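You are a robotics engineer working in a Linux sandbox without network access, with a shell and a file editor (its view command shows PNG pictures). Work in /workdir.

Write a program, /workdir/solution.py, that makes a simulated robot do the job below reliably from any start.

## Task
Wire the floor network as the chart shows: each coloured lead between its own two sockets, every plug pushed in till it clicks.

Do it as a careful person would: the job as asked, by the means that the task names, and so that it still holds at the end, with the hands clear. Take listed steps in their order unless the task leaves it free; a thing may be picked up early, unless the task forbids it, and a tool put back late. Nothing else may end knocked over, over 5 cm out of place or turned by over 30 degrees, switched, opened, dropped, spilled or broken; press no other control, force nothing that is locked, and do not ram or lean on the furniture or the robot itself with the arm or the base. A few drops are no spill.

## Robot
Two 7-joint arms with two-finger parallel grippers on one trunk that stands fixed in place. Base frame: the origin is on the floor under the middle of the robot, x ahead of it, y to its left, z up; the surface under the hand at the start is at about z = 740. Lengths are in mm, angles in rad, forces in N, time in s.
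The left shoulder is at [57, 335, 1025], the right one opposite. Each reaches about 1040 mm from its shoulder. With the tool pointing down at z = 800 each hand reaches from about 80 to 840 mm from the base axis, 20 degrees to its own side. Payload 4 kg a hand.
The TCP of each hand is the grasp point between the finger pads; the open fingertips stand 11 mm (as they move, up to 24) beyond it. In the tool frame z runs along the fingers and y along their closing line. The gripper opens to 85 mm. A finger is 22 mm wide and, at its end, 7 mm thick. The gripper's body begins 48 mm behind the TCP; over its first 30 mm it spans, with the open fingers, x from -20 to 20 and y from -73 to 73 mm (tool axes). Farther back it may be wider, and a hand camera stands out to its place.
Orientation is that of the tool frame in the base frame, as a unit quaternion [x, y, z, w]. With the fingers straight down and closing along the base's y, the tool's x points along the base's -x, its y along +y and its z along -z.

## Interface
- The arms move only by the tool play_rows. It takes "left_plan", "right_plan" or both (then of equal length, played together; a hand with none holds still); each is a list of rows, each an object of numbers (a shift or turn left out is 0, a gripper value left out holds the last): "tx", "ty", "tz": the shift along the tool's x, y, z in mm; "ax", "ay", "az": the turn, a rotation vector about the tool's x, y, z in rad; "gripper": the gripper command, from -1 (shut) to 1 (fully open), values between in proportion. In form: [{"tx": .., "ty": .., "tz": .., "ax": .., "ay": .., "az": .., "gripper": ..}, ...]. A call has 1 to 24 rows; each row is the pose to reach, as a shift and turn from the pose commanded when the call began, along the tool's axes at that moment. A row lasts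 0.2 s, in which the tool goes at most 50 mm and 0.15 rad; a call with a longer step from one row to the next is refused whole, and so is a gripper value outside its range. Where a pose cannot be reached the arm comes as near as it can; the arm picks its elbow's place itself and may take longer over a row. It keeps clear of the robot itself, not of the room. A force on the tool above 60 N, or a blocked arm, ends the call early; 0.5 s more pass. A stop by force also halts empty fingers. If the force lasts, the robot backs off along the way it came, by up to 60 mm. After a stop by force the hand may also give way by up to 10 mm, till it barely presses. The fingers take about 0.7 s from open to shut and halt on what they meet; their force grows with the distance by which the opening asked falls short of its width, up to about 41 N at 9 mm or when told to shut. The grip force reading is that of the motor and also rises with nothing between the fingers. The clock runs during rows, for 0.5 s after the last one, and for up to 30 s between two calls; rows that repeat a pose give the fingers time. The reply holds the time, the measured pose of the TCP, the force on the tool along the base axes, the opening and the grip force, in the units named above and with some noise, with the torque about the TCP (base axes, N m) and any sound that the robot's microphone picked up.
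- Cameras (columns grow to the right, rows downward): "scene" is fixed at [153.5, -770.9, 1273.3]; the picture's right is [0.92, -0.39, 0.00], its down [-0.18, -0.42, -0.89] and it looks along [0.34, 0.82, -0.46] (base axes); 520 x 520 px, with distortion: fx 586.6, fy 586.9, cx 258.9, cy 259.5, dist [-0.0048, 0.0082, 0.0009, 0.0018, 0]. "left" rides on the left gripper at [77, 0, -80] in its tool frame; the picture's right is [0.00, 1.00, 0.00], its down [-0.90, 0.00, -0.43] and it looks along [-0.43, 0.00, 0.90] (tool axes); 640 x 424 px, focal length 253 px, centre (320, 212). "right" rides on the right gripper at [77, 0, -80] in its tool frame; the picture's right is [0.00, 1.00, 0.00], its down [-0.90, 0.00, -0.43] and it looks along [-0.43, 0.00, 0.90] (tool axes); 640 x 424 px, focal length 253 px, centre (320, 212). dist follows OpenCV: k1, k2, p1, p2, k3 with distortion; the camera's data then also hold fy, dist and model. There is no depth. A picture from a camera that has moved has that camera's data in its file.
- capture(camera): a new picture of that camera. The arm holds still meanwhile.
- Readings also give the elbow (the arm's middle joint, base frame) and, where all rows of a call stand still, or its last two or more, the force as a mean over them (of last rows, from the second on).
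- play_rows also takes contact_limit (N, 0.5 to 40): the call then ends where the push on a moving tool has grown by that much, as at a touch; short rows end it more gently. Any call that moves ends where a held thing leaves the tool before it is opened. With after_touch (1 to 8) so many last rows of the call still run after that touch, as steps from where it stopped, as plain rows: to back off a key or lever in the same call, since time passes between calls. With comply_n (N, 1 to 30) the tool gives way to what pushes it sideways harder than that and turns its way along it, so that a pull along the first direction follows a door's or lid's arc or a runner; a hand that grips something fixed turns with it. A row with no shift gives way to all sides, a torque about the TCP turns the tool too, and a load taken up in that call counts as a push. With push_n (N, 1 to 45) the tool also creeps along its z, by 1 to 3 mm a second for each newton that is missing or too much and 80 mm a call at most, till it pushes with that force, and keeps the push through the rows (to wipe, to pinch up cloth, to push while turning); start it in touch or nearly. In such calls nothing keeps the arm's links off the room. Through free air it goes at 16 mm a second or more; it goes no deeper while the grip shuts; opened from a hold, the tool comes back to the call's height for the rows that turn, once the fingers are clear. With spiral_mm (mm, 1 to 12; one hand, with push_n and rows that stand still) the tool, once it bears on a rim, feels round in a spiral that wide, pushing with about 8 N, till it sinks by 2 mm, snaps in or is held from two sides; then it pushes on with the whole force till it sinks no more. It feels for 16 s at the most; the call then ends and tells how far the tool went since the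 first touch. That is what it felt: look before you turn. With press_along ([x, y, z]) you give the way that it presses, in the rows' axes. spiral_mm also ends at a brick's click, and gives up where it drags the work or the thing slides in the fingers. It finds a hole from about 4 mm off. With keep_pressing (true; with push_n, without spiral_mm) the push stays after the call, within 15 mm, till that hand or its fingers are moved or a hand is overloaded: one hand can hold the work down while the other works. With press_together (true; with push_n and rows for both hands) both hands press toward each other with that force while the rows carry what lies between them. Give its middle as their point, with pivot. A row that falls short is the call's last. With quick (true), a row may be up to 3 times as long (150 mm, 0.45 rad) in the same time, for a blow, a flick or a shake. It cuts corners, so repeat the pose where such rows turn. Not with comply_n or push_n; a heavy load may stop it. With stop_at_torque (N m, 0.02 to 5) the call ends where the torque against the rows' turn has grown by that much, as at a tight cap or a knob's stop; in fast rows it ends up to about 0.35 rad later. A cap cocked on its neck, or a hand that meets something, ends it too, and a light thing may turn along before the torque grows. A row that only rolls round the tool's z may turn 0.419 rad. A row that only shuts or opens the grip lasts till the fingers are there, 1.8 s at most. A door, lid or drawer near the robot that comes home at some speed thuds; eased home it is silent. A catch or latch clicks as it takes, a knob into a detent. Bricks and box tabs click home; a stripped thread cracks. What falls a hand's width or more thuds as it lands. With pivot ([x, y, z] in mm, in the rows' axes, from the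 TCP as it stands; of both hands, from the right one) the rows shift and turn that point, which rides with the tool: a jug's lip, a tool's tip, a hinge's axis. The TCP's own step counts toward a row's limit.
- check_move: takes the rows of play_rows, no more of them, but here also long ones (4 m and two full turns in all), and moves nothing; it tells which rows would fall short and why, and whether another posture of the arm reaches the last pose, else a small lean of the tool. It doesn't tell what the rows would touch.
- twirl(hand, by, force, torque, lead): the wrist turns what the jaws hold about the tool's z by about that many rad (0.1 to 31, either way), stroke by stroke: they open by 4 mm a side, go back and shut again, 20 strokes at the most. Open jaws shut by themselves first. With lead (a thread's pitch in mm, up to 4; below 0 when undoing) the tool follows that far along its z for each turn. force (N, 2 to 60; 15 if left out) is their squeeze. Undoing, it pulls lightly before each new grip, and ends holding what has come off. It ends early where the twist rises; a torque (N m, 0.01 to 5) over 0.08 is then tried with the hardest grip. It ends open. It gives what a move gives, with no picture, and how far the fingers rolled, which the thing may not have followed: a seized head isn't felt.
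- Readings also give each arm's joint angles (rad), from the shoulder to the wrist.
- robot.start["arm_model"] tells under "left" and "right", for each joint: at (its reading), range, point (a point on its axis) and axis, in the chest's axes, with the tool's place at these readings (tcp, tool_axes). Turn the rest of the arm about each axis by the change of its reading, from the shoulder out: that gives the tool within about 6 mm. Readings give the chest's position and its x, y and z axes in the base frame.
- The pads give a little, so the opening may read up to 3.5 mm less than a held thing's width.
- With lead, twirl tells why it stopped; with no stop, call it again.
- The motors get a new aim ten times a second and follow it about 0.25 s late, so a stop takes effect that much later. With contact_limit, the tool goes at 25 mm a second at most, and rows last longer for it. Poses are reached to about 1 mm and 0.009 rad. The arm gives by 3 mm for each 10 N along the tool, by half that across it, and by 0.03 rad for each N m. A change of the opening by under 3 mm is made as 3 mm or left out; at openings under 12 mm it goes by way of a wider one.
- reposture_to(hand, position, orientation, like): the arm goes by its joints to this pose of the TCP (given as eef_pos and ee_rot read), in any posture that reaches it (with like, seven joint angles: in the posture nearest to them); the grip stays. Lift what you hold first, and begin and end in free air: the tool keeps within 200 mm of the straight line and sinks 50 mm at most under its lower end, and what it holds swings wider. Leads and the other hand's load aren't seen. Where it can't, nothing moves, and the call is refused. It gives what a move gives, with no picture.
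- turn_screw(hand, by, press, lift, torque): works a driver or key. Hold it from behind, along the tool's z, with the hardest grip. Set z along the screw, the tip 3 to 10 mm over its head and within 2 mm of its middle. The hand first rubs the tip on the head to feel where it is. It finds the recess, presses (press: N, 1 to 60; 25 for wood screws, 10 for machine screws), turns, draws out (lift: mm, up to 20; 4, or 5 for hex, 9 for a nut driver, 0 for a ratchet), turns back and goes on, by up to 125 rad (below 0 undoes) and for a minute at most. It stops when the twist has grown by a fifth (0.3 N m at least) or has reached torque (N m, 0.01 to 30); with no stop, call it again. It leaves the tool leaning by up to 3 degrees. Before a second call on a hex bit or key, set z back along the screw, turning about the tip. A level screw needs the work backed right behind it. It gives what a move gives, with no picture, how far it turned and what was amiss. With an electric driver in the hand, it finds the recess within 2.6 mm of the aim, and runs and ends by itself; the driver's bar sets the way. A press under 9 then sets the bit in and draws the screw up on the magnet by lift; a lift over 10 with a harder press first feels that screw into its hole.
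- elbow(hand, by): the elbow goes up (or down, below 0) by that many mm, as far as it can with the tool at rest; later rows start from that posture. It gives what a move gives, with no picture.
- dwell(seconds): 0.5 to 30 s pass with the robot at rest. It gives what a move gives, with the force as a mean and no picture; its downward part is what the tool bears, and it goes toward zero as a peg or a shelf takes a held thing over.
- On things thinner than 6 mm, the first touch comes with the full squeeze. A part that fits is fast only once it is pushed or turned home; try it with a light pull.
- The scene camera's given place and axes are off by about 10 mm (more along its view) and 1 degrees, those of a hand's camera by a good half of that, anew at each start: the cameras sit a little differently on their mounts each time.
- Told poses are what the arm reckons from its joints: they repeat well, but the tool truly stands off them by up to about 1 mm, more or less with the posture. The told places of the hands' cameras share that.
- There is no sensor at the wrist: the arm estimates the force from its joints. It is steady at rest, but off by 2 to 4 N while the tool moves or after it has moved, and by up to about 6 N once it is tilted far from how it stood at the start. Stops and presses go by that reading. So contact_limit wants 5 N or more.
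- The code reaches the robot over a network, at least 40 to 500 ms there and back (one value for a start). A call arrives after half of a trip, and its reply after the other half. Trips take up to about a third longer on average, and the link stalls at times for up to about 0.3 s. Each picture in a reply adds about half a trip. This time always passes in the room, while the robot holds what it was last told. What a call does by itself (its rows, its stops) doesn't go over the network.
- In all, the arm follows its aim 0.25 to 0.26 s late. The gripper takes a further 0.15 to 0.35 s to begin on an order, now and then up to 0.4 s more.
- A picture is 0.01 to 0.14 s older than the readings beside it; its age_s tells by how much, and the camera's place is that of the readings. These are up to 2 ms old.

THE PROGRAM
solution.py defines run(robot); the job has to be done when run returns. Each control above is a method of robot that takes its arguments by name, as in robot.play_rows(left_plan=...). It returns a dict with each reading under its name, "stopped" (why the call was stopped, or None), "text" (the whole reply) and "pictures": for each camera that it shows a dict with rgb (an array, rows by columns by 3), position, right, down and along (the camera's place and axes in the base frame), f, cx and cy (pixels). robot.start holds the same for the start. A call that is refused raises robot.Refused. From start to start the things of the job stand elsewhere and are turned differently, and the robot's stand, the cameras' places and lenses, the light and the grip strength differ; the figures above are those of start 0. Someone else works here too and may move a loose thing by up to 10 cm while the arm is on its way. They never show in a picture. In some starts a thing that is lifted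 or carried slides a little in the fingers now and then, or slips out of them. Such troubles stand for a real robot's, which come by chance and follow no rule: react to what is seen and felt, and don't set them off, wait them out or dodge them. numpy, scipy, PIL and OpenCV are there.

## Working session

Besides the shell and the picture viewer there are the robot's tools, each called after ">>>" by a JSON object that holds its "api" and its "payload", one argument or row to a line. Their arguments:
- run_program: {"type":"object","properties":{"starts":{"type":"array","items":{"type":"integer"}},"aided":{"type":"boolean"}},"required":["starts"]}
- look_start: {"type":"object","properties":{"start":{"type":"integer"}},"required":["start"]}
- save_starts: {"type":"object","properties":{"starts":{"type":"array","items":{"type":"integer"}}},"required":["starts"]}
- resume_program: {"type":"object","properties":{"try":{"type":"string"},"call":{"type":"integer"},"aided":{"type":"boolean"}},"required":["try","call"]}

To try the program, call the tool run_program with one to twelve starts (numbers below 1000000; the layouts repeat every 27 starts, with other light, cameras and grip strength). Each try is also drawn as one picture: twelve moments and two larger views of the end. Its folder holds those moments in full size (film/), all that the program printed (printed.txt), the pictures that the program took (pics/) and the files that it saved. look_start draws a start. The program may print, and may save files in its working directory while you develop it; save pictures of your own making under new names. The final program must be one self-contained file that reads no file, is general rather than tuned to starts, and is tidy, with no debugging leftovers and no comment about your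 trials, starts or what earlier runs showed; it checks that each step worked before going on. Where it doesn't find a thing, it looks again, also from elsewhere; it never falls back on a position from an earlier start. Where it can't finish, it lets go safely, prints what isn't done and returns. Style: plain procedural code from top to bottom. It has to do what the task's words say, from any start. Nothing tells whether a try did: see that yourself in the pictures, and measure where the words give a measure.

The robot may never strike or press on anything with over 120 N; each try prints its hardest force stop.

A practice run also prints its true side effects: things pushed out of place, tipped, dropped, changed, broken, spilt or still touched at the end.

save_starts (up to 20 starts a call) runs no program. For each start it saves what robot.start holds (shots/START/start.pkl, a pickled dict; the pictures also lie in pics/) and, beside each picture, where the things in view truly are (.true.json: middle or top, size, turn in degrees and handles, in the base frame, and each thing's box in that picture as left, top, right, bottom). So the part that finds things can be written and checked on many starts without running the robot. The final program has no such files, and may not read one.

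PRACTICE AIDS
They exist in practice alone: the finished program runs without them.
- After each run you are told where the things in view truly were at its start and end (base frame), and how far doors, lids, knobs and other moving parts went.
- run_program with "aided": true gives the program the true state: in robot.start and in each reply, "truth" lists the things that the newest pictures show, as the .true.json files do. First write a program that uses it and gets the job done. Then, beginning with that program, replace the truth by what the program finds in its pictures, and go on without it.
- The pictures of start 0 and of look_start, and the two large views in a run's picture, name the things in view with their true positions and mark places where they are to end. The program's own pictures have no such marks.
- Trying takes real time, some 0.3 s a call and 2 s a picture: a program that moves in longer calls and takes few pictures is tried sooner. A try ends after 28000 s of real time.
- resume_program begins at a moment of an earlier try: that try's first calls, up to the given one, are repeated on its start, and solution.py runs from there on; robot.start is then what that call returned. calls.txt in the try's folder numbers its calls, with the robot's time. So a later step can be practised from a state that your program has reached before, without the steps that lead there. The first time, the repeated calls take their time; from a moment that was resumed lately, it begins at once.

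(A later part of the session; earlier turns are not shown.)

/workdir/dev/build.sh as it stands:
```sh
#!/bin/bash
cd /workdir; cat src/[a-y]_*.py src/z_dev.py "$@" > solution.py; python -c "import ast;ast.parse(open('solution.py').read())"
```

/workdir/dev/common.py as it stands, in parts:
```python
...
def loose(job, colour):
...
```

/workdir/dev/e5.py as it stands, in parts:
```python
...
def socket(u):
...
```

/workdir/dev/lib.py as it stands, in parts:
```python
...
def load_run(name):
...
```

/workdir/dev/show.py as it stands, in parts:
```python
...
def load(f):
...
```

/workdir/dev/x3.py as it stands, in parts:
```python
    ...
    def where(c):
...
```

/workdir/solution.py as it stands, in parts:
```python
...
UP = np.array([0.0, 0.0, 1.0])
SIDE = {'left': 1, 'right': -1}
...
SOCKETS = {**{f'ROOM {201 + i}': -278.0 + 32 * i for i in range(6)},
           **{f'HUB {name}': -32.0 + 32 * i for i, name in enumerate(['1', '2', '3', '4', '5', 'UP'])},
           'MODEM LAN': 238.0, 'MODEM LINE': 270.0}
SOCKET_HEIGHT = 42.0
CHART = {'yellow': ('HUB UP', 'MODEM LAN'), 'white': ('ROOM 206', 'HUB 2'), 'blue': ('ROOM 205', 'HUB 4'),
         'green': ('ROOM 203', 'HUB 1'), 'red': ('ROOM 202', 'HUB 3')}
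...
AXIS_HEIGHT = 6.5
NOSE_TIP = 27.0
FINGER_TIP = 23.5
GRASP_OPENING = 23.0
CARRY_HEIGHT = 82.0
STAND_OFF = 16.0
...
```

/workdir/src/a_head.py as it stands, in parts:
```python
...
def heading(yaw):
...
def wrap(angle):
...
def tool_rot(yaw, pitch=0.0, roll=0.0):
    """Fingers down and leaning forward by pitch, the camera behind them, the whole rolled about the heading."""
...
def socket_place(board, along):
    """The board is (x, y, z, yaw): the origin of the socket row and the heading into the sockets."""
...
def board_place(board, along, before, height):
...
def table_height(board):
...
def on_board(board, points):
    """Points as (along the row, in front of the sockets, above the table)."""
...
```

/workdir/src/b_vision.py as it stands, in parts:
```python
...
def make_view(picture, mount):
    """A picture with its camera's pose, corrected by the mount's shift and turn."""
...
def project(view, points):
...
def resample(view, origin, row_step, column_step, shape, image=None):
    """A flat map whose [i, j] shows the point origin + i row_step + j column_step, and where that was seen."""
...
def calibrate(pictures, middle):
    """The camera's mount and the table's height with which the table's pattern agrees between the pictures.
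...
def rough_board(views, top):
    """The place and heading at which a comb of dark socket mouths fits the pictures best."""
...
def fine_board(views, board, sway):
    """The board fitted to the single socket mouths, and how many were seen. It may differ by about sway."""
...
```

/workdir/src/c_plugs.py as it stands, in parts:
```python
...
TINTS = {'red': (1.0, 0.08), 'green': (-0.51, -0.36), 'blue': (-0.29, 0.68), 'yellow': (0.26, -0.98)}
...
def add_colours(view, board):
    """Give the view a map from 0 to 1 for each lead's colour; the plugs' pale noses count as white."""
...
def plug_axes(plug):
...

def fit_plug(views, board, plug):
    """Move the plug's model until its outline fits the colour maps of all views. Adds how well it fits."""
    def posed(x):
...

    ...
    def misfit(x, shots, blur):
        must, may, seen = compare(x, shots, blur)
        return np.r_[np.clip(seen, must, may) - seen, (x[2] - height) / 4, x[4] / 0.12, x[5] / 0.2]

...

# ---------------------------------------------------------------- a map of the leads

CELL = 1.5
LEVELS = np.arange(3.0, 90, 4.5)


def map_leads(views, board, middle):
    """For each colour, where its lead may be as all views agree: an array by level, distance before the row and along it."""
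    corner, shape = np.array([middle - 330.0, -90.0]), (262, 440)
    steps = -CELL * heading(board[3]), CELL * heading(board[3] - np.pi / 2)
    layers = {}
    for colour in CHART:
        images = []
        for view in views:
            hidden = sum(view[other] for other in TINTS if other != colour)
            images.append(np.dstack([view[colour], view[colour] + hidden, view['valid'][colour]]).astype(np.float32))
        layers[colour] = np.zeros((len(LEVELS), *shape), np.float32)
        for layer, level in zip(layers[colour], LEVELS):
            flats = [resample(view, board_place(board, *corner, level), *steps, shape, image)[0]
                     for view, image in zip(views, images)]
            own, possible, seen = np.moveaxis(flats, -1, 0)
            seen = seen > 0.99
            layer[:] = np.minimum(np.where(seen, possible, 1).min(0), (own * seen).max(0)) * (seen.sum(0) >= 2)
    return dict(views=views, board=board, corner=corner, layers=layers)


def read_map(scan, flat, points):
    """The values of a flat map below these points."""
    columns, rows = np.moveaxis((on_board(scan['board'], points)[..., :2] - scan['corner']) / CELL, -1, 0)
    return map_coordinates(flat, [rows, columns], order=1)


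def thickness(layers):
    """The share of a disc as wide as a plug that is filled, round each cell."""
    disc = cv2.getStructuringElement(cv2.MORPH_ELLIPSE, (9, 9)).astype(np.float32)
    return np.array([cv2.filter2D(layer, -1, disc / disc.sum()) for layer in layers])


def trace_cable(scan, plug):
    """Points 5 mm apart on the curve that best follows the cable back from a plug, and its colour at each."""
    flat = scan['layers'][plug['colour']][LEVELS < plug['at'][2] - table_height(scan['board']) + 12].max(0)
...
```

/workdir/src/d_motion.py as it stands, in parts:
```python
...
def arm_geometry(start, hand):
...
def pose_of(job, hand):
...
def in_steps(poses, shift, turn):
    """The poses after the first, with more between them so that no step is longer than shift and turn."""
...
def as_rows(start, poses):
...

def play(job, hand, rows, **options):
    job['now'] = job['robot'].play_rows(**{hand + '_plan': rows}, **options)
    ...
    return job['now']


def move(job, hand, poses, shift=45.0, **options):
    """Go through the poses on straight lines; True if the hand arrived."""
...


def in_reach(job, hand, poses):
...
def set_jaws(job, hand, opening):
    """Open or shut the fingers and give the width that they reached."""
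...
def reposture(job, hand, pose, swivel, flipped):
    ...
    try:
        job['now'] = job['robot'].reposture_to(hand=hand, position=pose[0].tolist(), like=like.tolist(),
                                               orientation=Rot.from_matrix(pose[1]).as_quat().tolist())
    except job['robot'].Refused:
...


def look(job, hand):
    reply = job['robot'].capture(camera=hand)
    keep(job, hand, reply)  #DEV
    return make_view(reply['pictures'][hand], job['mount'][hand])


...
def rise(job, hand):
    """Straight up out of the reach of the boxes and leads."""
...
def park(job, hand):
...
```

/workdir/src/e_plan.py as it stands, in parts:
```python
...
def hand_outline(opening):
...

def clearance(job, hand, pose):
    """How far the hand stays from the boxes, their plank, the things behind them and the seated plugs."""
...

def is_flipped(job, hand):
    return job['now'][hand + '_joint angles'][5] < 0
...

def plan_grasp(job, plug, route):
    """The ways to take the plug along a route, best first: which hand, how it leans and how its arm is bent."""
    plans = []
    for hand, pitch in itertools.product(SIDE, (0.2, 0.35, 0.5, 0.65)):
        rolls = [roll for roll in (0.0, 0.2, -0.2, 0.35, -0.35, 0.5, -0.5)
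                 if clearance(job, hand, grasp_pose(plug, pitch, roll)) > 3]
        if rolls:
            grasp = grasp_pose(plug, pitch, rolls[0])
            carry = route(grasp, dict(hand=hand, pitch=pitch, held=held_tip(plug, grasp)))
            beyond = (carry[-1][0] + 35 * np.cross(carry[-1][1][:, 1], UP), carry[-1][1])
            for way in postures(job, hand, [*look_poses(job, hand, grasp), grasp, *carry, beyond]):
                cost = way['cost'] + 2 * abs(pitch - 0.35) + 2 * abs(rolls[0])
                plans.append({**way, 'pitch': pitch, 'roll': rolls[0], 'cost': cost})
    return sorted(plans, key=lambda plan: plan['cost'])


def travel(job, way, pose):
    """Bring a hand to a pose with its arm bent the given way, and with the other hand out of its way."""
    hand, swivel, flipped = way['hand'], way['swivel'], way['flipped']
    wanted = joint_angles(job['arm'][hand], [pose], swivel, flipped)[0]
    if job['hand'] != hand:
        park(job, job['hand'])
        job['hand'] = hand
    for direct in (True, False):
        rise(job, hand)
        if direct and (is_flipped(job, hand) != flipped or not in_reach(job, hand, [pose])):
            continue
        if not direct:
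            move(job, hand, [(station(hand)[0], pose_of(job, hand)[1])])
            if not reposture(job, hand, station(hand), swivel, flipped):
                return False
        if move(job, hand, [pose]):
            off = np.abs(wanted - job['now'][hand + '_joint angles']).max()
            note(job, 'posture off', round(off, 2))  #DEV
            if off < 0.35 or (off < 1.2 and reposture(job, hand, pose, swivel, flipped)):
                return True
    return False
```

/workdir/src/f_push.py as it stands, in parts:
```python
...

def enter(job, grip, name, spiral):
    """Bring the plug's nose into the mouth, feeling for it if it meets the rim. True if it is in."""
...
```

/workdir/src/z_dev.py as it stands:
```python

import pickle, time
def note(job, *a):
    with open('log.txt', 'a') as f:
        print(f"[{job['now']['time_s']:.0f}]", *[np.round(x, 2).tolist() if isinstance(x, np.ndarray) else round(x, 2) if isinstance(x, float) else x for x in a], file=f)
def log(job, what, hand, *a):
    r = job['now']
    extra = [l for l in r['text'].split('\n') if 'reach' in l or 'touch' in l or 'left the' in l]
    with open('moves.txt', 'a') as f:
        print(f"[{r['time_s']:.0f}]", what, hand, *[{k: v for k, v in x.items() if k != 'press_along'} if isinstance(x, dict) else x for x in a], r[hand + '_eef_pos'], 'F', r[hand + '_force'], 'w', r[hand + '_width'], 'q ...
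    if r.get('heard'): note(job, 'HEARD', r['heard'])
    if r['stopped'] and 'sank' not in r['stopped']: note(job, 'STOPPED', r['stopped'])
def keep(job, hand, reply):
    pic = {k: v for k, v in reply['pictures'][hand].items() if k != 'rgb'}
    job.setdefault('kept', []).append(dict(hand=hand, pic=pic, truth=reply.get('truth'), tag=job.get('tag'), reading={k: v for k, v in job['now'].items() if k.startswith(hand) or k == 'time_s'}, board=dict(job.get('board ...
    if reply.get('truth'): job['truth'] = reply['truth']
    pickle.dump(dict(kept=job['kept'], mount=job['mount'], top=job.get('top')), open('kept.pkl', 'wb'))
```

View /workdir/view/a.png

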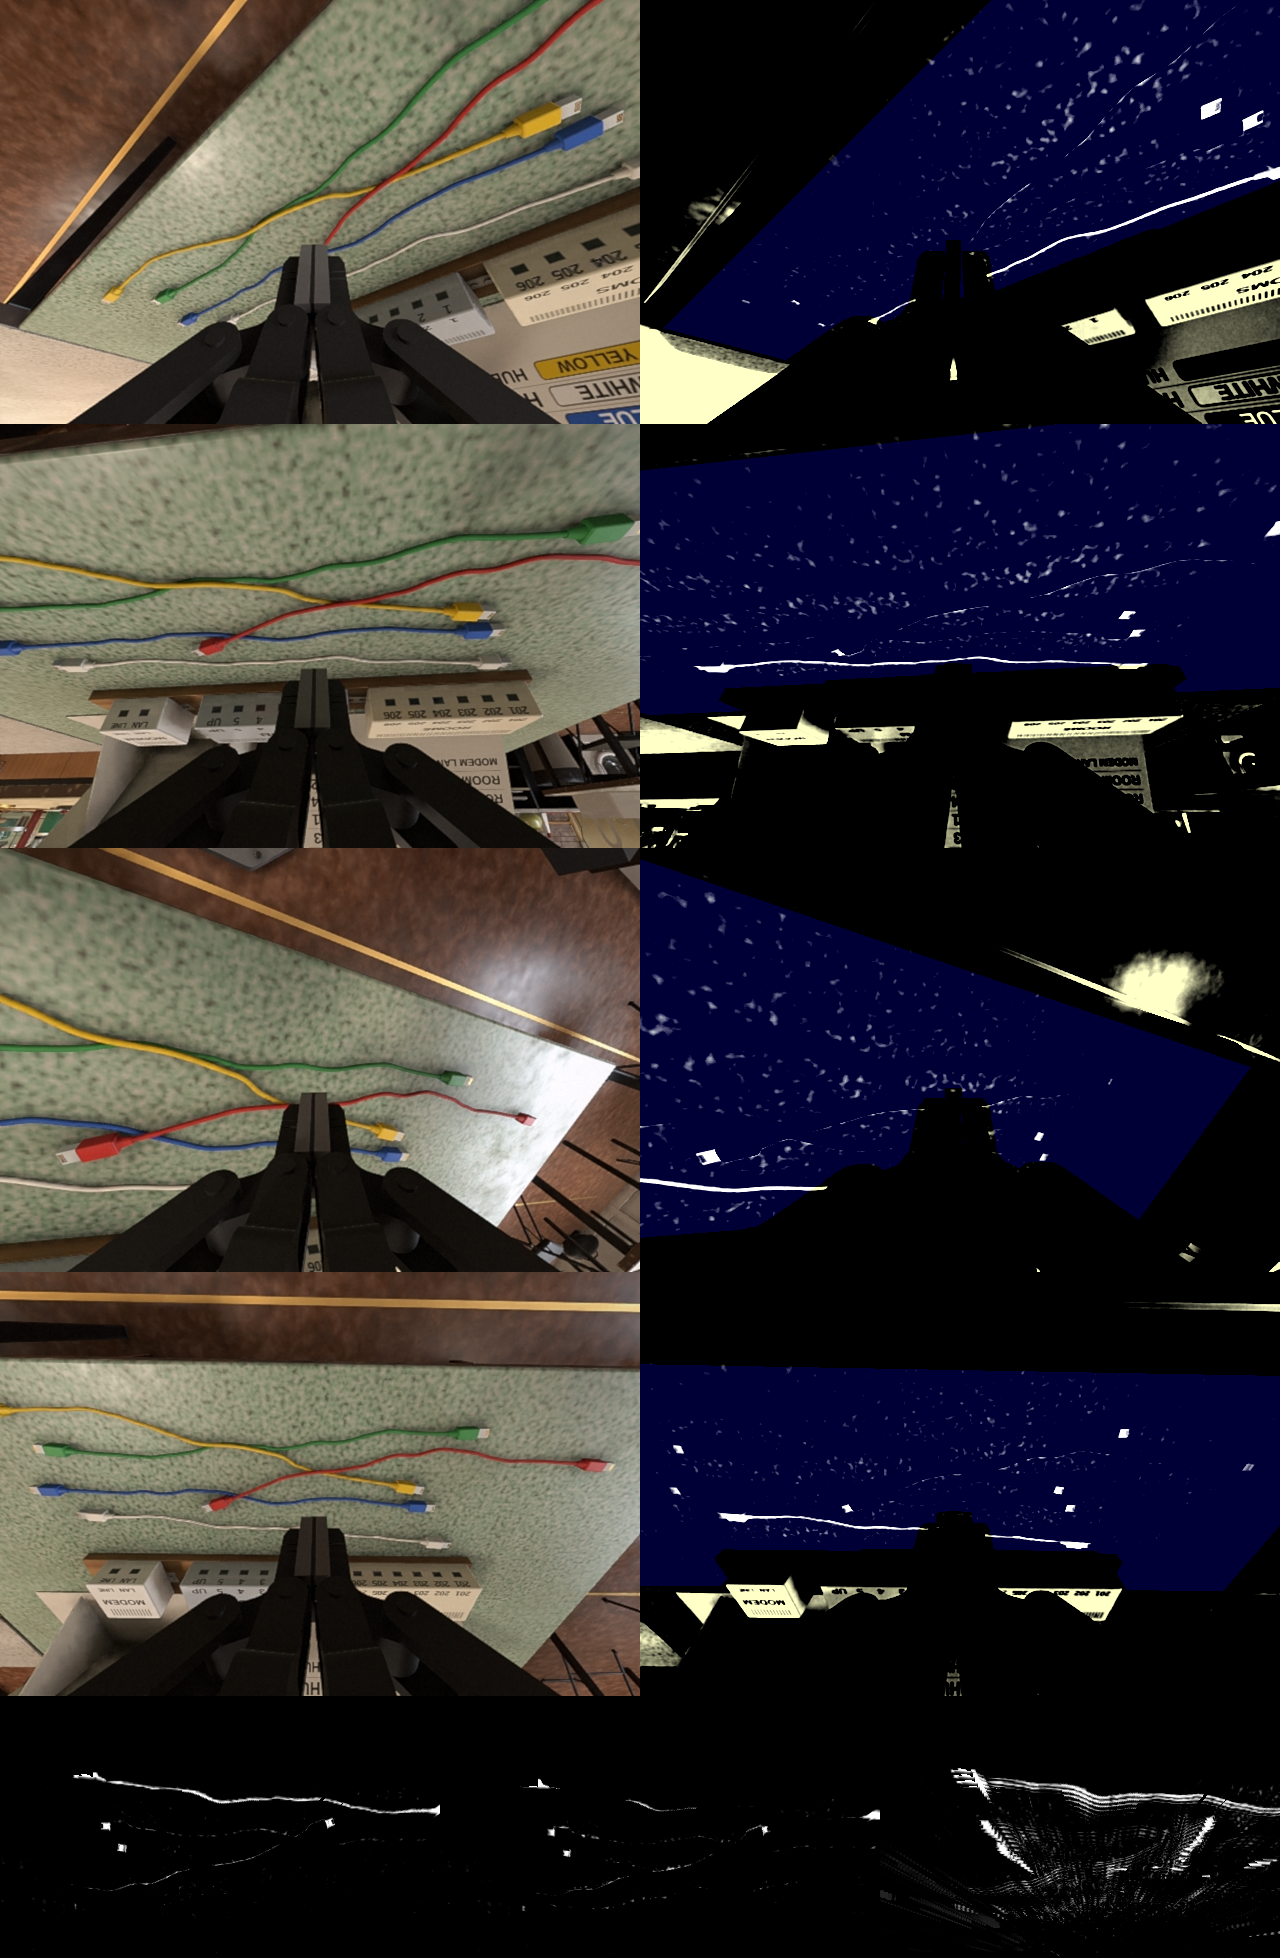

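```bash
cd /workdir && python - <<'E'
s=open('src/c_plugs.py').read()
head=s[:s.index("# ---------------------------------------------------------------- a map of the leads")]
head=head.replace('''def fit_plug(views, board, plug):
    """Move the plug's model until its outline fits the colour maps of all views. Adds how well it fits."""''','''def fit_plug(views, board, plug, firmness=1.0):
    """Move the plug's model until its outline fits the colour maps of all views. Adds how well it fits.

    The firmness says how much the plug is held level and at its given height.
    """''')
head=head.replace("(x[2] - height) / 4, x[4] / 0.12, x[5] / 0.2]","firmness * np.array([(x[2] - height) / 4, x[4] / 0.12, x[5] / 0.2])]")
head+='''def settle_plug(views, board, plug):
    """The plug fitted to the views, and as lying flat on the table if they allow that."""
    free = fit_plug(views, board, plug)
    lying = table_height(board) + AXIS_HEIGHT
    if free['at'][2] > lying + 6:
        return free
    flat = fit_plug(views, board, {**free, 'at': np.r_[free['at'][:2], lying], 'tilt': 0.0, 'roll': 0.0}, 100.0)
    flat['dbg'] = (round(float(free['fit']), 2), round(float(flat['fit']), 2), round(free['at'][2] - lying, 1), round(free['tilt'], 2), round(free['roll'], 2))  #DEV
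    return flat if flat['fit'] > free['fit'] - 0.06 else free


'''
open('src/c_plugs.py','w').write(head+'''# ---------------------------------------------------------------- a map of the leads

CELL = 1.5
LEVELS = np.arange(3.0, 90, 4.5)


def hull(views, board, corner, colour, veiled):
    """Where all views agree on a colour, by level, distance before the row and place along it.

    A view has no say where one of the veiled colours is in its way.
    """
    steps, shape = (-CELL * heading(board[3]), CELL * heading(board[3] - np.pi / 2)), (262, 440)
    images = [np.dstack([view[colour], view[colour] + sum(view[other] for other in veiled), view['valid'][colour]])
              for view in views]
    layers = []
    for level in LEVELS:
        flats = [resample(view, board_place(board, *corner, level), *steps, shape, image.astype(np.float32))[0]
                 for view, image in zip(views, images)]
        shown, possible, seen = np.moveaxis(flats, -1, 0)
        seen = seen > 0.99
        layers.append(np.minimum(np.where(seen, possible, 1).min(0), (shown * seen).max(0)) * (seen.sum(0) >= 2))
    return np.array(layers)


def thickness(layers):
    """The share of a disc as wide as a plug that is filled, round each cell."""
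    disc = cv2.getStructuringElement(cv2.MORPH_ELLIPSE, (9, 9)).astype(np.float32)
    return np.array([cv2.filter2D(layer, -1, disc / disc.sum()) for layer in layers])


def map_leads(views, board, middle, colour):
    """Maps of one lead, and of what the others put in a finger's way: flat on the table, or standing higher."""
    corner = np.array([middle - 330.0, -90.0])
    others = np.max([hull(views, board, corner, other, []) for other in CHART if other != colour], 0)
    plugs = cv2.dilate((thickness(others[1:3]).max(0) > 0.75).astype(np.float32), np.ones((7, 7)))
    return dict(views=views, board=board, corner=corner, colour=colour,
                own=hull(views, board, corner, colour, [other for other in TINTS if other != colour]),
                flat=others[0], high=np.maximum(plugs, np.clip(2 * others[LEVELS > 22].max(0) - 1, 0, 1)))


def read_map(scan, flat, points):
    """The values of a flat map below these points."""
    columns, rows = np.moveaxis((on_board(scan['board'], points)[..., :2] - scan['corner']) / CELL, -1, 0)
    return map_coordinates(flat, [rows, columns], order=1)


def trace_cable(scan, at, yaw):
    """Points 5 mm apart on the curve that best follows the cable back from a plug, and its colour at each."""
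    flat = cv2.GaussianBlur(scan['own'][LEVELS < on_board(scan['board'], at)[2] + 12].max(0), (0, 0), 1.0)
    paths, yaws, scores = (at - 20 * heading(yaw))[None, None], np.array([yaw]), np.zeros(1)
    turns = np.linspace(-0.24, 0.24, 7)
    for _ in range(28):
        yaws = np.add.outer(yaws, turns).ravel()
        paths = np.repeat(paths, len(turns), 0)
        ends = paths[:, -1] - 5 * np.c_[np.cos(yaws), np.sin(yaws), 0 * yaws]
        scores = np.add.outer(scores, -3 * turns ** 2).ravel() + read_map(scan, flat, ends)
        best = np.argsort(-scores)[:60]
        paths, yaws, scores = np.concatenate([paths, ends[:, None]], 1)[best], yaws[best], scores[best]
    return paths[0], read_map(scan, flat, paths[0])


def has_cable(scan, at, yaw):
    """From 0 to 1, how surely a cable leaves a plug with this heading at its back."""
    return min(1.0, trace_cable(scan, at, yaw)[1][2:11].mean() / 0.5)


def blob_axis(scan, flat, at):
    """The direction in which a plug's blob is longest; which end is its nose remains open."""
    yaws = np.radians(np.arange(0, 180, 5))
    ways = np.c_[np.cos(yaws), np.sin(yaws), 0 * yaws]
    length = read_map(scan, flat, at + np.multiply.outer(np.r_[-22:-7, 8:23], ways)).mean(0)
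    return yaws[(length - 0.5 * np.roll(length, len(yaws) // 2)).argmax()]


def find_plugs(scan, seated):
    """The loose plugs of the scan's lead, the likeliest first."""
    board, colour = scan['board'], scan['colour']
    thick = thickness(scan['own']) - 0.001 * LEVELS[:, None, None]
    rows, columns = np.indices(thick.shape[1:])
    plugs = []
    for _ in range(12):
        level, row, column = np.unravel_index(thick.argmax(), thick.shape)
        peak = thick[level, row, column]
        if peak < (0.72 if any(plug['score'] > 0.8 for plug in plugs) else 0.5):
            break
        near = np.hypot(rows - row, columns - column) < 20 / CELL
        centre = np.average(np.argwhere(near), 0, np.maximum(thick[level][near] - 0.8 * peak, 0))
        thick[:, near] = 0
        along, before = scan['corner'] + CELL * centre[::-1]
        if LEVELS[level] > 24 and any(np.hypot(along - SOCKETS[name], before - 15) < 24 for name in seated):
            continue
        at = board_place(board, along, before, max(AXIS_HEIGHT, LEVELS[level] - (6 if colour == 'white' else 2)))
        for yaw in blob_axis(scan, scan['own'][level], at) + np.array([0, np.pi]):
            if has_cable(scan, at, yaw) > 0.4:
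                guess = at - 4 * heading(yaw) * (colour == 'white')
                plug = fit_plug(scan['views'], board, dict(colour=colour, at=guess, yaw=yaw, tilt=0.0, roll=0.0))
                plugs.append({**plug, 'score': plug['fit'] * has_cable(scan, plug['at'], plug['yaw'])})
    plugs.sort(key=lambda plug: -plug['score'])
    return [plug for i, plug in enumerate(plugs)
            if plug['score'] > 0.5 and all(np.linalg.norm(plug['at'] - other['at']) > 25 for other in plugs[:i])]


def patch(at, yaw, lengthwise, crosswise):
    """The points of a level grid round a place."""
    return at + np.array([x * heading(yaw) + y * heading(yaw + np.pi / 2) for x in lengthwise for y in crosswise])


def crowding(scan, kind, at, yaw):
    """How many square mm of the fingers' room on both sides of a plug the other leads take up."""
    room = patch(at, yaw, np.arange(-22, 15, 2), np.r_[-20:-7:2, 8:21:2])
    return 4 * read_map(scan, scan[kind], room).sum()
''')

s=open('src/d_motion.py').read()
old=s[s.index("def play(job"):s.index("def move(job")]
s=s.replace(old,'''def note_reply(job, reply):
    """Keep a reply's readings and add its sounds to those heard so far."""
    job['now'] = reply
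    job['heard'] += re.findall('snap|pop', str(reply.get('heard')))
    return reply


def play(job, hand, rows, **options):
    note_reply(job, job['robot'].play_rows(**{hand + '_plan': rows}, **options))
    log(job, 'play', hand, len(rows), options)  #DEV
    return job['now']


''')
s=s.replace("""        job['now'] = job['robot'].reposture_to(hand=hand, position=pose[0].tolist(), like=like.tolist(),
                                               orientation=Rot.from_matrix(pose[1]).as_quat().tolist())""","""        note_reply(job, job['robot'].reposture_to(hand=hand, position=pose[0].tolist(), like=like.tolist(),
                                                  orientation=Rot.from_matrix(pose[1]).as_quat().tolist()))""")
s=s.replace('''    keep(job, hand, reply)  #DEV
    return make_view(reply['pictures'][hand], job['mount'][hand])''','''    keep(job, hand, reply)  #DEV
    return add_colours(make_view(reply['pictures'][hand], job['mount'][hand]), job['board'][hand])''')
open('src/d_motion.py','w').write(s)

s=open('src/e_plan.py').read()
outline=s[:s.index("def clearance")]
tail=s[s.index("def is_flipped"):s.index("def plan_grasp")]
travel=s[s.index("def travel"):]
open('src/e_plan.py','w').write(outline+'''def clearance(job, hand, pose, opening):
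    """How far the hand stays from the boxes, their plank, the things behind them and the seated plugs."""
    p, R = pose
    points = on_board(job['board'][hand], p + hand_outline(opening) @ R.T)
    blocks = [((-312, -80, -99), (302, 0, 68)), ((-332, -90, -99), (330, 3, 18)), ((-700, -500, -99), (700, -95, 280))]
    blocks += [((SOCKETS[name] - 7, 0, 35), (SOCKETS[name] + 7, 50, 49)) for name in job['seated']]
    return min(np.maximum(low - points, points - high).max(1).min() for low, high in np.array(blocks))


def grasp_pose(plug, pitch):
    """The fingers astride the boot, their lowest corner just above its underside."""
    lean = pitch + plug['tilt']
    R = tool_rot(plug['yaw'], lean)
    tips = plug['at'] + (1.5 + 11 * abs(np.sin(lean)) - AXIS_HEIGHT) * UP
    return tips - FINGER_TIP * R[:, 2], R


def held_tip(plug, pose):
    """The plug's tip in the tool's frame, once the fingers have shut on it in this pose."""
    p, R = pose
    return R.T @ (plug['at'] + NOSE_TIP * plug_axes(plug)[:, 0] - p) * [1, 0, 1]


def look_poses(job, hand, grasp):
    """Two poses from which the camera sees the plug: one to the side and higher, one on the way down to it."""
    p, R = grasp
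    hover = p - 75 * R[:, 2]
    aside = R[:, 1] * -np.sign(R[:, 1] @ heading(job['board'][hand][3]) + 1e-6)
    return (hover + 70 * aside + 45 * UP, R), (hover, R)


def holding(grip, tip, yaw):
    """The pose that puts the held plug level, with its tip at a place and with this heading."""
    R = tool_rot(yaw, grip['pitch'])
    return tip - R @ grip['held'], R


def socket_route(name):
    """A route lists where a plug's tip is carried: along the row, before it, height, and heading against the board."""
    return [(SOCKETS[name], STAND_OFF, CARRY_HEIGHT, 0.0), (SOCKETS[name], STAND_OFF, SOCKET_HEIGHT, 0.0)]


def carry_poses(job, grasp, grip, route):
    """From the grasp back along the fingers, up to the height of the route, and along it."""
    board = job['board'][grip['hand']]
    onward = [holding(grip, board_place(board, *place), board[3] + turn) for *place, turn in route]
    p, R = grasp
    clear = p - 30 * R[:, 2]
    return [(clear, R), (np.r_[clear[:2], max(clear[2], onward[0][0][2])], R)] + onward


'''+tail+'''def plan_grasp(job, plug, route):
    """The ways to take the plug along a route, best first: which hand, how it leans and how its arm is bent."""
    plans = []
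    for hand, pitch in itertools.product(SIDE, (0.15, 0.25, 0.35, 0.5, 0.65)):
        grasp = grasp_pose(plug, pitch)
        if clearance(job, hand, grasp, GRASP_OPENING) < 3:
            continue
        carry = carry_poses(job, grasp, dict(hand=hand, pitch=pitch, held=held_tip(plug, grasp)), route)
        beyond = (carry[-1][0] + 40 * np.cross(carry[-1][1][:, 1], UP), carry[-1][1])
        for way in postures(job, hand, [*look_poses(job, hand, grasp), grasp, *carry, beyond]):
            plans.append({**way, 'pitch': pitch, 'cost': way['cost'] + 2 * abs(pitch - 0.3)})
    return sorted(plans, key=lambda plan: plan['cost'])


def plan_slide(job, scan, plug, route):
    """How to slide a plug to where it can be taken: the arm's way, the poses on its cable before and after; or None."""
    board = scan['board']
    cable, shown = trace_cable(scan, plug['at'], plug['yaw'])
    fixed = [socket_place(board, SOCKETS[name]) for name in CHART[plug['colour']] if name in job['seated']]
    spots = []
    for i, offset in itertools.product(range(4, len(cable), 2), (-7, 0, 7)):
        spot = np.r_[cable[i, :2], table_height(board) + 5] - offset * heading(board[3])
        under = patch(spot, board[3], np.arange(-14, 15, 2), np.arange(-10, 11, 2))
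        covered = 4 * read_map(scan, scan['flat'] + 3 * scan['high'], under).sum()
        if shown[i] > 0.4:
            spots.append((covered / 100 + i / 20 + abs(offset) / 50, spot))
    shifts = []
    for length, turn in itertools.product((35, 60, 90, 125), np.arange(12) * np.pi / 6):
        shift = length * heading(plug['yaw'] + turn)
        along, before, _ = on_board(board, plug['at'] + shift)
        taut = any(np.linalg.norm(plug['at'] + shift - end) > max(420, np.linalg.norm(plug['at'] - end)) for end in fixed)
        if -530 < along < 570 and 30 < before < 265 and not taut:
            crowd = [crowding(scan, 'high', plug['at'] + part * shift, plug['yaw']) / 40
                     + crowding(scan, 'flat', plug['at'] + part * shift, plug['yaw']) / 200 for part in (0.4, 0.7, 1, 1.15)]
            shifts.append((np.dot(crowd, [0.2, 0.4, 1, 0.4]) + length / 100 + 0.5 * (np.cos(turn) > 0.6), shift))
    R = tool_rot(board[3])
    for _, shift in sorted(shifts, key=lambda option: option[0]):
        lying = {**plug, 'at': np.r_[plug['at'][:2], table_height(board) + AXIS_HEIGHT], 'tilt': 0.0}
        if not all(plan_grasp(job, {**lying, 'at': lying['at'] + part * shift}, route) for part in (0.75, 1.0)):
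            continue
        for _, spot in sorted(spots, key=lambda option: option[0]):
            poses = [(spot + part * shift + FINGER_TIP * UP, R) for part in (0.0, 0.5, 1.0)]
            ways = [way for hand in SIDE if min(clearance(job, hand, pose, 0.0) for pose in poses) > 2
                    for way in postures(job, hand, poses)]
            if ways:
                return min(ways, key=lambda way: way['cost']), poses[0], poses[-1]
    return None


'''+travel)

s=open('src/f_push.py').read()
head=s[:s.index("def enter(")]
open('src/f_push.py','w').write(head+'''def draw_back(job, hand, distance):
    p, R = pose_of(job, hand)
    goal = (p - distance * heading(job['board'][hand][3]), R)
    play(job, hand, as_rows((p, R), in_steps([(p, R), goal], 3.0, 0.13) + [goal]))


def clicked(job):
    return job['heard'][-1:] == ['snap']


def enter(job, grip, name):
    """Bring the plug's nose into the mouth, feeling round for it if it meets the rim. True if it is in."""
    hand = grip['hand']
    for spiral in (0, 4, 8):
        if not move(job, hand, [at_socket(job, grip, name, 3.0)], shift=6):
            return False
        if spiral:
            press(job, grip, 8, spiral_mm=spiral)
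        else:
            press(job, grip, 12)
        beside, gap, above = tip_offset(job, grip, name)
        push_note(job, grip, name, 'enter %d' % spiral)  #DEV
        if clicked(job) or gap < (-2.0 if spiral else -3.5):
            if spiral and not clicked(job):
                move(job, hand, [at_socket(job, grip, name, gap, (beside, above))], shift=2)
            return True
        draw_back(job, hand, 11)
    return False


def push_home(job, grip, name):
    """Push the held plug into its socket, rocking it if it binds. True once it has clicked."""
    if not enter(job, grip, name):
        return False
    turned = np.zeros(2)
    for turn in np.array([(0, 0), (0, 0.15), (0, -0.15), (0.12, 0), (-0.12, 0)]):
        for force in (26, 42):
            if clicked(job) or not is_holding(job, grip['hand']):
                break
            if force < 40 or tip_offset(job, grip, name)[1] < -6:
                press(job, grip, force, *(turn - turned))
                push_note(job, grip, name, 'press %d %s' % (force, turn))  #DEV
                turned = turn
    press(job, grip, 3)
    push_note(job, grip, name, 'eased')  #DEV
    return clicked(job)


def is_holding(job, hand):
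    return job['now'][hand + '_width'] > 10


def let_go(job, hand):
    """Open the fingers a little and draw them straight back."""
    set_jaws(job, hand, GRASP_OPENING)
    p, R = pose_of(job, hand)
    move(job, hand, [(p - 45 * R[:, 2], R)])
''')

open('src/g_work.py','w').write('''

# ---------------------------------------------------------------- finding the sockets and the plugs

# Poses of the left hand, mirrored for the right one: x, y, z, yaw, pitch, roll.
SURVEY = [(450, 220, 890, -0.5, 0.3, 0.0), (450, 220, 880, 0.1, 0.5, 0.0), (470, 200, 880, 0.5, 0.0, 0.3),
          (480, 230, 890, 1.4, 0.1, 0.0), (440, 230, 990, 0.2, 0.1, 0.0)]
# Poses round the middle of a scan: along the row, before it, height, pitch.
SCAN = [(-70, 165, 195, 0.05), (70, 165, 195, 0.05), (0, 70, 210, -0.1)]


def move_both(job, goals):
    steps = {hand: in_steps([pose_of(job, hand), goal], 45.0, 0.13) for hand, goal in goals.items()}
    count = max(map(len, steps.values())) + 1
    plans = {hand + '_plan': as_rows(pose_of(job, hand), (path + path[-1:] * count)[:count])
             for hand, path in steps.items()}
    note_reply(job, job['robot'].play_rows(**plans))


def survey(job, shift):
    """Look over the table with both hands, to learn how their cameras sit and where the sockets are. True if sure."""
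    pictures = {hand: [] for hand in SIDE}
    job['tag'] = 'survey'  #DEV
    for x, y, z, yaw, pitch, roll in SURVEY:
        move_both(job, {hand: (np.array([x, side * y, z]) + shift, tool_rot(side * yaw, pitch, side * roll))
                        for hand, side in SIDE.items()})
        for hand in SIDE:
            pictures[hand].append(job['robot'].capture(camera=hand)['pictures'][hand])
            keep(job, hand, dict(pictures={hand: pictures[hand][-1]}))  #DEV
    views, tops = {}, []
    for hand, side in SIDE.items():
        job['mount'][hand], top, misfit = calibrate(pictures[hand], np.array([500, 200 * side]) + shift[:2])
        note(job, 'calibrated', hand, job['mount'][hand], top, misfit)  #DEV
        if misfit > 0.6:
            return False
        tops.append(top)
        views[hand] = [make_view(picture, job['mount'][hand]) for picture in pictures[hand]]
    every = views['left'] + views['right']
    board, count = fine_board(every, rough_board(every, np.mean(tops)), 10.0)
    job['board'] = {hand: fine_board(views[hand], board, 1.0)[0] for hand in SIDE}
    job['top'] = np.mean(tops)  #DEV
    note(job, 'board', board, count, tops, job['board']['left'], job['board']['right'])  #DEV
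    return count >= 15


def scan_views(job, middle):
    """Three views of the table round a place along the row, and the board as that hand reckons it; or None."""
    ways = []
    for hand, board in job['board'].items():
        poses = [(board_place(board, middle + along, before, height), tool_rot(board[3], pitch))
                 for along, before, height, pitch in SCAN]
        ways += [{**way, 'poses': poses} for way in postures(job, hand, poses)]
    for way in sorted(ways, key=lambda way: way['cost'])[:3]:
        if travel(job, way, way['poses'][0]):
            views = [look(job, way['hand'])]
            for pose in way['poses'][1:]:
                move(job, way['hand'], [pose])
                views.append(look(job, way['hand']))
            return views, job['board'][way['hand']]
    return None


def locate(job, colour, side, expected):
    """Find a lead's loose plug, the one on the given side if both are loose. Gives the scan and the plug, or None."""
    both_loose = not any(name in job['seated'] for name in CHART[colour])
    second_best = None
    for middle in sorted((-400, -230, 30, 300, 430), key=lambda middle: abs(middle - expected)):
        job['tag'] = ('scan', colour, middle)  #DEV
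        seen = scan_views(job, middle)
        if seen is None:
            continue
        scan = map_leads(*seen, middle, colour)
        plugs = find_plugs(scan, job['seated'])
        scan_note(job, scan, plugs)  #DEV
        outward = heading(scan['board'][3] + side * np.pi / 2)
        for plug in plugs:
            if plug['score'] > 0.7 and not (both_loose and heading(plug['yaw']) @ outward < -0.3):
                return scan, plug
            if second_best is None or plug['score'] > second_best[1]['score']:
                second_best = scan, plug
    return second_best


# ---------------------------------------------------------------- handling a lead

def slide_clear(job, scan, plug, route):
    """Press a fingertip on the cable behind a plug and slide it to where the plug can be taken."""
    plan = plan_slide(job, scan, plug, route)
    note(job, 'SLIDE', plan and (on_board(scan['board'], plan[1][0]).round().tolist(), on_board(scan['board'], plan[2][0]).round().tolist()))  #DEV
    if plan is None:
        return False
    way, (p, R), goal = plan
    hand = way['hand']
    if not travel(job, way, (p + 110 * UP, R)):
        return False
    set_jaws(job, hand, 0.0)
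    move(job, hand, [(p + 50 * UP, R)])
    move(job, hand, [(p - 4 * UP, R)], shift=4, contact_limit=6)
    height = pose_of(job, hand)[0][2] - p[2]
    note(job, 'touched at', height)  #DEV
    if height < 12:
        play(job, hand, [{}] * 3, push_n=4)
        start = pose_of(job, hand)
        steps = in_steps([start, (start[0] + goal[0] - p, start[1])], 6.0, 0.13)
        play(job, hand, as_rows(start, steps + steps[-1:]), push_n=4)
    rise(job, hand)
    return height < 12


def pick_up(job, plug, plan, route):
    """Look at the plug from close by and shut the fingers on its boot. Gives the grip, or why there is none."""
    hand, board = plan['hand'], job['board'][plan['hand']]
    side, hover = look_poses(job, hand, grasp_pose(plug, plan['pitch']))
    if not travel(job, plan, side):
        return 'awkward'
    set_jaws(job, hand, GRASP_OPENING)
    job['tag'] = ('side', plug['colour'], plan)  #DEV
    views = [look(job, hand)]
    move(job, hand, [hover])
    job['tag'] = ('hover', plug['colour'], plan)  #DEV
    views.append(look(job, hand))
    plug = settle_plug(views, board, plug)
    plug_note(job, 'close', plug)  #DEV
    if plug['fit'] < 0.68:
        return 'gone'
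    p, R = grasp = grasp_pose(plug, plan['pitch'])
    grip = dict(hand=hand, pitch=plan['pitch'], held=held_tip(plug, grasp))
    if clearance(job, hand, grasp, GRASP_OPENING) < 0 or not in_reach(job, hand, [grasp] + carry_poses(job, grasp, grip, route)):
        return 'awkward'
    move(job, hand, [(p - 25 * R[:, 2], R)])
    move(job, hand, [grasp], shift=5, contact_limit=8)
    grip.update(taken=pose_of(job, hand), held=held_tip(plug, pose_of(job, hand)))
    note(job, 'short by', np.linalg.norm(grip['taken'][0] - p))  #DEV
    if np.linalg.norm(grip['taken'][0] - p) < 6.5 and 13.6 < set_jaws(job, hand, 0.0) < 15.5:
        hand_note(job, 'grasped', grip, plug['colour'])  #DEV
        return grip
    note(job, 'BAD GRASP', job['now'][hand + '_width'])  #DEV
    job['tag'] = ('bad', plug['colour'], plan); look(job, hand)  #DEV
    let_go(job, hand)
    return 'awkward'


def take_plug(job, colour, side, expected, route):
    """Find a plug, free it if it lies badly and grip it for a route. Gives the grip, or None."""
    outcome = 'gone'
    for attempt in range(7):
        found = locate(job, colour, side, expected)
        if found is None:
            return None
        scan, plug = found
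        expected = on_board(scan['board'], plug['at'])[0]
        plans = plan_grasp(job, plug, route)
        crowded = crowding(scan, 'high', plug['at'], plug['yaw']) > 25
        note(job, '===', colour, side, on_board(scan['board'], plug['at']).round(), 'crowd', crowding(scan, 'high', plug['at'], plug['yaw']), crowding(scan, 'flat', plug['at'], plug['yaw']), plans[:1] and {k: round(float(v), 2) if isinstance(v, float) else v for k, v in plans[0].items()})  #DEV
        if not plans or outcome == 'awkward' or (crowded and attempt < 2) or attempt == 4:
            if slide_clear(job, scan, plug, route):
                outcome = 'slid'
                continue
        if plans:
            outcome = pick_up(job, plug, plans[0], route)
            if isinstance(outcome, dict):
                return outcome
            note(job, 'OUTCOME', outcome)  #DEV
    return None


def lay_down(job, hand, poses):
    """Carry the held plug through the poses, easing it onto the table at the last, and let go."""
    p, R = poses[-1]
    if move(job, hand, poses[:-1] + [(p + 15 * UP, R)], shift=25):
        move(job, hand, [(p + UP, R)], shift=4, contact_limit=8)
    let_go(job, hand)


def draw_out(job, colour):
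    """Pull a lead out to the right from under the others, and leave it bent so that its far plug stays clear of them."""
    route = [(620, 170, 60, -np.pi / 2), (700, 170, 60, -np.pi / 2), (570, 20, 60, 0.0), (570, 20, AXIS_HEIGHT, 0.0)]
    for _ in range(3):
        grip = take_plug(job, colour, -1, 300, route)
        if grip is None:
            return
        hand, poses = grip['hand'], carry_poses(job, grip['taken'], grip, route)
        if move(job, hand, poses[:2], shift=25) and move(job, hand, poses[2:4], shift=20, contact_limit=12):
            lay_down(job, hand, poses[4:])
            return
        note(job, 'DRAW FAILED')  #DEV
        p, R = pose_of(job, hand)
        lay_down(job, hand, [(np.r_[p[:2], grip['taken'][0][2]], R)])


def plug_in(job, colour, name, side, expected):
    """Take one of a lead's plugs to a socket and push it home. True once it has clicked."""
    for _ in range(4):
        grip = take_plug(job, colour, side, expected, socket_route(name))
        if grip is None:
            return False
        hand, poses = grip['hand'], carry_poses(job, grip['taken'], grip, socket_route(name))
        arrived = move(job, hand, poses, shift=25) and is_holding(job, hand)
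        job['tag'] = ('standoff', colour, name, grip); look(job, hand); hand_note(job, 'standoff', grip, colour)  #DEV
        job['shaken'] |= 'pop' in job['heard']
        job['heard'].clear()
        if arrived and push_home(job, grip, name):
            job['heard'].clear()
            job['seated'].append(name)
            let_go(job, hand)
            return True
        note(job, 'NOT HOME', arrived)  #DEV
        job['tag'] = ('nosnap', colour, name, grip); look(job, hand)  #DEV
        if arrived:
            draw_back(job, hand, 30)
        if is_holding(job, hand):
            lay_down(job, hand, poses[2 if arrived else 1::-1] + [grip['taken']])
        else:
            let_go(job, hand)
        expected = on_board(job['board'][hand], pose_of(job, hand)[0])[0]
    return False


def press_again(job, name):
    """Grip a plug where it should sit in its socket and push it home once more. False if none is there."""
    ways = []
    for hand, board in job['board'].items():
        plug = dict(at=board_place(board, SOCKETS[name], 16, SOCKET_HEIGHT), yaw=board[3], tilt=0.0, roll=0.0)
        grasp = grasp_pose(plug, 0.35)
        ways += [{**way, 'grasp': grasp, 'held': held_tip(plug, grasp)} for way in postures(job, hand, [grasp])]
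    way = min(ways, key=lambda way: way['cost'])
    hand, (p, R) = way['hand'], way['grasp']
    if not travel(job, way, (p - 100 * R[:, 2], R)):
        return True
    set_jaws(job, hand, GRASP_OPENING)
    move(job, hand, [(p - 40 * R[:, 2], R)])
    blocked = not move(job, hand, [(p, R)], shift=5, contact_limit=8)
    there = blocked or set_jaws(job, hand, 0.0) > 10
    if there and not blocked:
        press(job, way, 35)
        press(job, way, 3)
    note(job, 'PRESSED AGAIN', name, blocked, there)  #DEV
    let_go(job, hand)
    return there


def check_seats(job):
    """Strike from the seated plugs those that have come out; any that may have been loosened is pressed again."""
    doubtful = list(job['seated']) if job['shaken'] or 'pop' in job['heard'] else []
    job['tag'] = ('check',)  #DEV
    seen = scan_views(job, 0)
    if seen is not None and not doubtful:
        views, board = seen
        for colour, names in CHART.items():
            for name in set(names) & set(job['seated']):
                shown = lead_at_socket(views, board, colour, name)
                note(job, 'seat', name, shown)  #DEV
                if shown < 0.3:
                    doubtful.append(name)
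    for name in doubtful:
        if not press_again(job, name):
            job['seated'].remove(name)
    job['shaken'] = False
    job['heard'].clear()


# ---------------------------------------------------------------- the job

def wire_all(job):
    """Plug in all that is still loose, in an order in which no finished lead covers a plug that is yet to be taken.

    First come the left ends from the middle outward, then their right ends, and the lead at the far right last.
    """
    leads = {colour: sorted(names, key=SOCKETS.get) for colour, names in CHART.items()}
    last = max(leads, key=lambda colour: SOCKETS[leads[colour][0]])
    others = [colour for colour in leads if colour != last]
    steps = [(colour, 0, -230) for colour in sorted(others, key=lambda colour: -SOCKETS[leads[colour][0]])]
    steps += [(colour, 1, 300) for colour in sorted(others, key=lambda colour: SOCKETS[leads[colour][1]])]
    for colour, end, expected in steps + [(last, 0, 300), (last, 1, 430)]:
        if leads[colour][end] in job['seated']:
            continue
        if (colour, end) == (last, 0) and leads[colour][1] not in job['seated']:
            draw_out(job, colour)
        plug_in(job, colour, leads[colour][end], 1 - 2 * end, expected)


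def get_ready(job):
    """Shut the fingers, bring both arms into a known posture and survey the table. True if the sockets were found."""
    shut = [dict(gripper=-1.0)] * 3
    note_reply(job, job['robot'].play_rows(left_plan=shut, right_plan=shut))
    for hand in sorted(SIDE, key=lambda hand: SIDE[hand] * pose_of(job, hand)[0][1]):
        reposture(job, hand, (np.array([420.0, 260.0 * SIDE[hand], 1020.0]), tool_rot(0.2 * SIDE[hand], 0.1)), 0.5, False)
    found = any(survey(job, np.array(shift)) for shift in ((0.0, 0, 0), (40, 30, 10), (-10, -40, 20)))
    park(job, 'right')
    return found


def run(robot):
    job = dict(robot=robot, now=robot.start, arm={hand: arm_geometry(robot.start, hand) for hand in SIDE},
               hand='left', mount={}, board={}, seated=[], heard=[], shaken=False)
    wanted = [name for names in CHART.values() for name in names]
    try:
        if get_ready(job):
            for _ in range(3):
                wire_all(job)
                check_seats(job)
                if len(job['seated']) == len(wanted):
                    break
        else:
            print('The sockets were not found.')
    except robot.Refused as refusal:
        print('The robot refused a move:', refusal)
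        let_go(job, job['hand'])
    park(job, job['hand'])
    missing = [name for name in wanted if name not in job['seated']]
    print('Not plugged in: ' + ', '.join(missing) if missing else 'All plugs have clicked home.')
''')
open('src/c_plugs.py','a').write('''

def lead_at_socket(views, board, colour, name):
    """From 0 to 1, how well the views show a lead coming out of a socket."""
    shown = []
    for before in (38, 44, 50, 56):
        places = np.array([board_place(board, SOCKETS[name] + beside, before, height)
                           for beside in np.arange(-8, 9, 2) for height in np.arange(34, 47, 2)])
        agreed = np.ones(len(places))
        for view in views:
            image = np.where(view['valid'][colour], view[colour], 1.0)
            agreed = np.minimum(agreed, map_coordinates(image, project(view, places).T[::-1], order=1, cval=1.0))
        shown.append(agreed.max())
    return np.mean(shown)
''')
open('src/z_dev.py','w').write('''

import pickle, time
def note(job, *a):
    with open('log.txt', 'a') as f:
        print(f"[{job['now']['time_s']:.0f}]", *[np.round(x, 1 if len(x) == 3 else 3).tolist() if isinstance(x, np.ndarray) else round(float(x), 2) if isinstance(x, (float, np.floating)) else x for x in a], file=f)
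def log(job, what, hand, *a):
    r = job['now']
    if r.get('truth'): job['truth'] = r['truth']
    with open('moves.txt', 'a') as f:
        print(f"[{r['time_s']:.0f}]", what, hand, *[{k: v for k, v in x.items() if k not in ('press_along', 'pivot')} if isinstance(x, dict) else x for x in a], r[hand + '_eef_pos'], 'F', r[hand + '_force'], 'w', r[hand + '_width'], 'q', np.round(r[hand + '_joint angles'], 1).tolist(), r['stopped'], r.get('heard'), file=f)
    if r.get('heard'): note(job, 'HEARD', r['heard'])
    if r['stopped'] and 'sank' not in r['stopped'] and 'as was asked' not in r['stopped']: note(job, 'STOPPED', r['stopped'])
def keep(job, hand, reply):
    pic = {k: v for k, v in reply['pictures'][hand].items() if k != 'rgb'}
    job.setdefault('kept', []).append(dict(hand=hand, pic=pic, truth=reply.get('truth'), tag=job.get('tag'), reading={k: v for k, v in job['now'].items() if k.startswith(hand) or k == 'time_s'}, board=dict(job.get('board', {})), seated=list(job.get('seated', []))))
    if reply.get('truth'): job['truth'] = reply['truth']
    pickle.dump(dict(kept=job['kept'], mount=job['mount'], top=job.get('top')), open('kept.pkl', 'wb'))
def true_plug(job, colour, at):
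    ts = [t for t in job.get('truth') or [] if t['name'] == colour + ' plug']
    if not ts: return None
    t = min(ts, key=lambda t: np.linalg.norm(t['centre'] - at))
    p = dict(at=np.array(t['centre']) - [0, 0, 0.5], yaw=np.radians(t['yaw'] + 90), tilt=np.radians(t['tilt'] - 90), roll=0.0)
    p['at'] = p['at'] - 2 * plug_axes(p)[:, 0]
    return p
def plug_note(job, what, plug):
    t = true_plug(job, plug['colour'], plug['at']); b = job['board']['left']
    err = t and [*((plug['at'] - t['at']) @ plug_axes(t)).round(1).tolist(), round(np.degrees(wrap(plug['yaw'] - t['yaw']))), round(np.degrees(plug['tilt'] - t['tilt']))]
    note(job, what, plug['colour'], on_board(b, plug['at']).round(), round(np.degrees(wrap(plug['yaw'] - b[3]))), 'fit', plug['fit'], plug.get('score') if what == 'scan' else [float(x) for x in plug.get('dbg', [])], 'err', err)
def scan_note(job, scan, plugs):
    if not plugs: note(job, 'scan', scan['colour'], 'NONE', scan['corner'][0] + 330)
    for plug in plugs: plug_note(job, 'scan', plug)
def hand_note(job, what, grip, colour):
    hand = grip['hand']; pose = pose_of(job, hand); t = true_plug(job, colour, pose[0])
    job['held_colour'] = colour
    note(job, what, 'w', job['now'][hand + '_width'], 'tip err', t and held_tip(t, pose) - grip['held'], 'tilt', t and round(np.degrees(t['tilt'])))
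def push_note(job, grip, name, what):
    hand = grip['hand']
    note(job, what, tip_offset(job, grip, name), 'F', np.round(job['now'][hand + '_force']), 'w', job['now'][hand + '_width'])
''')
E
dev/build.sh; cd dev; cat > t_m.py <<'E'
from lib import *
import re
st=pickle.load(open('/workdir/shots/0/start.pkl','rb'))
for s in range(12):
    K=load_run(f'012_start{s}'); st=pickle.load(open(f'/workdir/shots/{s}/start.pkl','rb'))
    job=dict(now=st,arm={h:arm_geometry(st,h) for h in SIDE},board=K[10]['board'],hand='left',seated=[])
    out=[]
    for middle in (-400,-230,0,30,300,430):
        ways=[]
        for hand,board in job['board'].items():
            poses=[(board_place(board,middle+a,d,h),tool_rot(board[3],p)) for a,d,h,p in SCAN]
            ways+=postures(job,hand,poses)
        w=min(ways,key=lambda w:w['cost']) if ways else None
        out.append(w and f"{w['hand'][0]}{w['cost']:.1f}")
    t=time.time(); n=len(plan_grasp(job,dict(at=board_place(board,570,47,6.5),yaw=board[3],tilt=0,roll=0),socket_route('MODEM LAN'))); 
    route = [(620, 170, 60, -np.pi / 2), (700, 170, 60, -np.pi / 2), (570, 20, 60, 0.0), (570, 20, AXIS_HEIGHT, 0.0)]
    m=len(plan_grasp(job,dict(at=board_place(board,200,100,6.5),yaw=board[3]-1.57,tilt=0,roll=0),route))
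    print(s,job['board']['left'],out,n,m,round(time.time()-t,2))
E
python t_m.py; grep -h calibrated ../runs/012*/log.txt | awk '{print $NF}' | sort -n | tail -3
```

```text
0 [589.08 133.13 781.2    0.07] ['l0.4', 'l0.2', 'l0.0', 'l0.0', 'r0.3', 'r0.4'] 38 39 0.22
1 [721.39 185.58 781.53   0.12] ['l0.2', 'l0.2', 'l0.0', 'l0.0', 'r1.4', 'r0.9'] 36 24 0.2
2 [699.18 224.32 781.47   0.17] ['l0.3', 'l0.1', 'l0.0', 'l0.0', None, 'r1.3'] 36 15 0.19
3 [602.23  19.53 781.88  -0.14] ['l0.2', 'l0.1', 'l0.1', 'l0.1', 'r0.3', 'r0.3'] 31 25 0.19
4 [678.81  58.31 780.87   0.15] ['l0.2', 'l0.0', 'l0.1', 'l0.2', 'r0.5', 'r0.5'] 22 26 0.19
5 [575.84  74.36 780.67   0.11] ['l0.4', 'l0.1', 'l0.0', 'l0.1', 'r0.3', 'r0.4'] 30 34 0.19
6 [625.01  59.   781.62  -0.03] ['l0.2', 'l0.1', 'l0.0', 'l0.1', 'r0.3', 'r0.4'] 36 35 0.19
7 [604.03 218.98 781.97   0.21] ['l0.5', 'l0.3', 'l0.0', 'l0.0', 'r0.3', 'r0.5'] 37 38 0.19
8 [584.76 149.36 782.28   0.16] ['l0.5', 'l0.2', 'l0.0', 'l0.0', 'r0.3', 'r0.4'] 35 42 0.21
9 [672.65 226.99 782.32   0.23] ['l0.4', 'l0.1', 'l0.0', 'l0.0', 'r1.5', 'r1.2'] 32 20 0.26
10 [588.5  149.2  782.98   0.15] ['l0.5', 'l0.2', 'l0.0', 'l0.0', 'r0.3', 'r0.4'] 35 42 0.25
11 [662.81  58.97 782.25   0.05] ['l0.2', 'l0.1', 'l0.0', 'l0.1', 'r0.3', 'r0.5'] 30 39 0.27
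0.18
0.18
0.2
```

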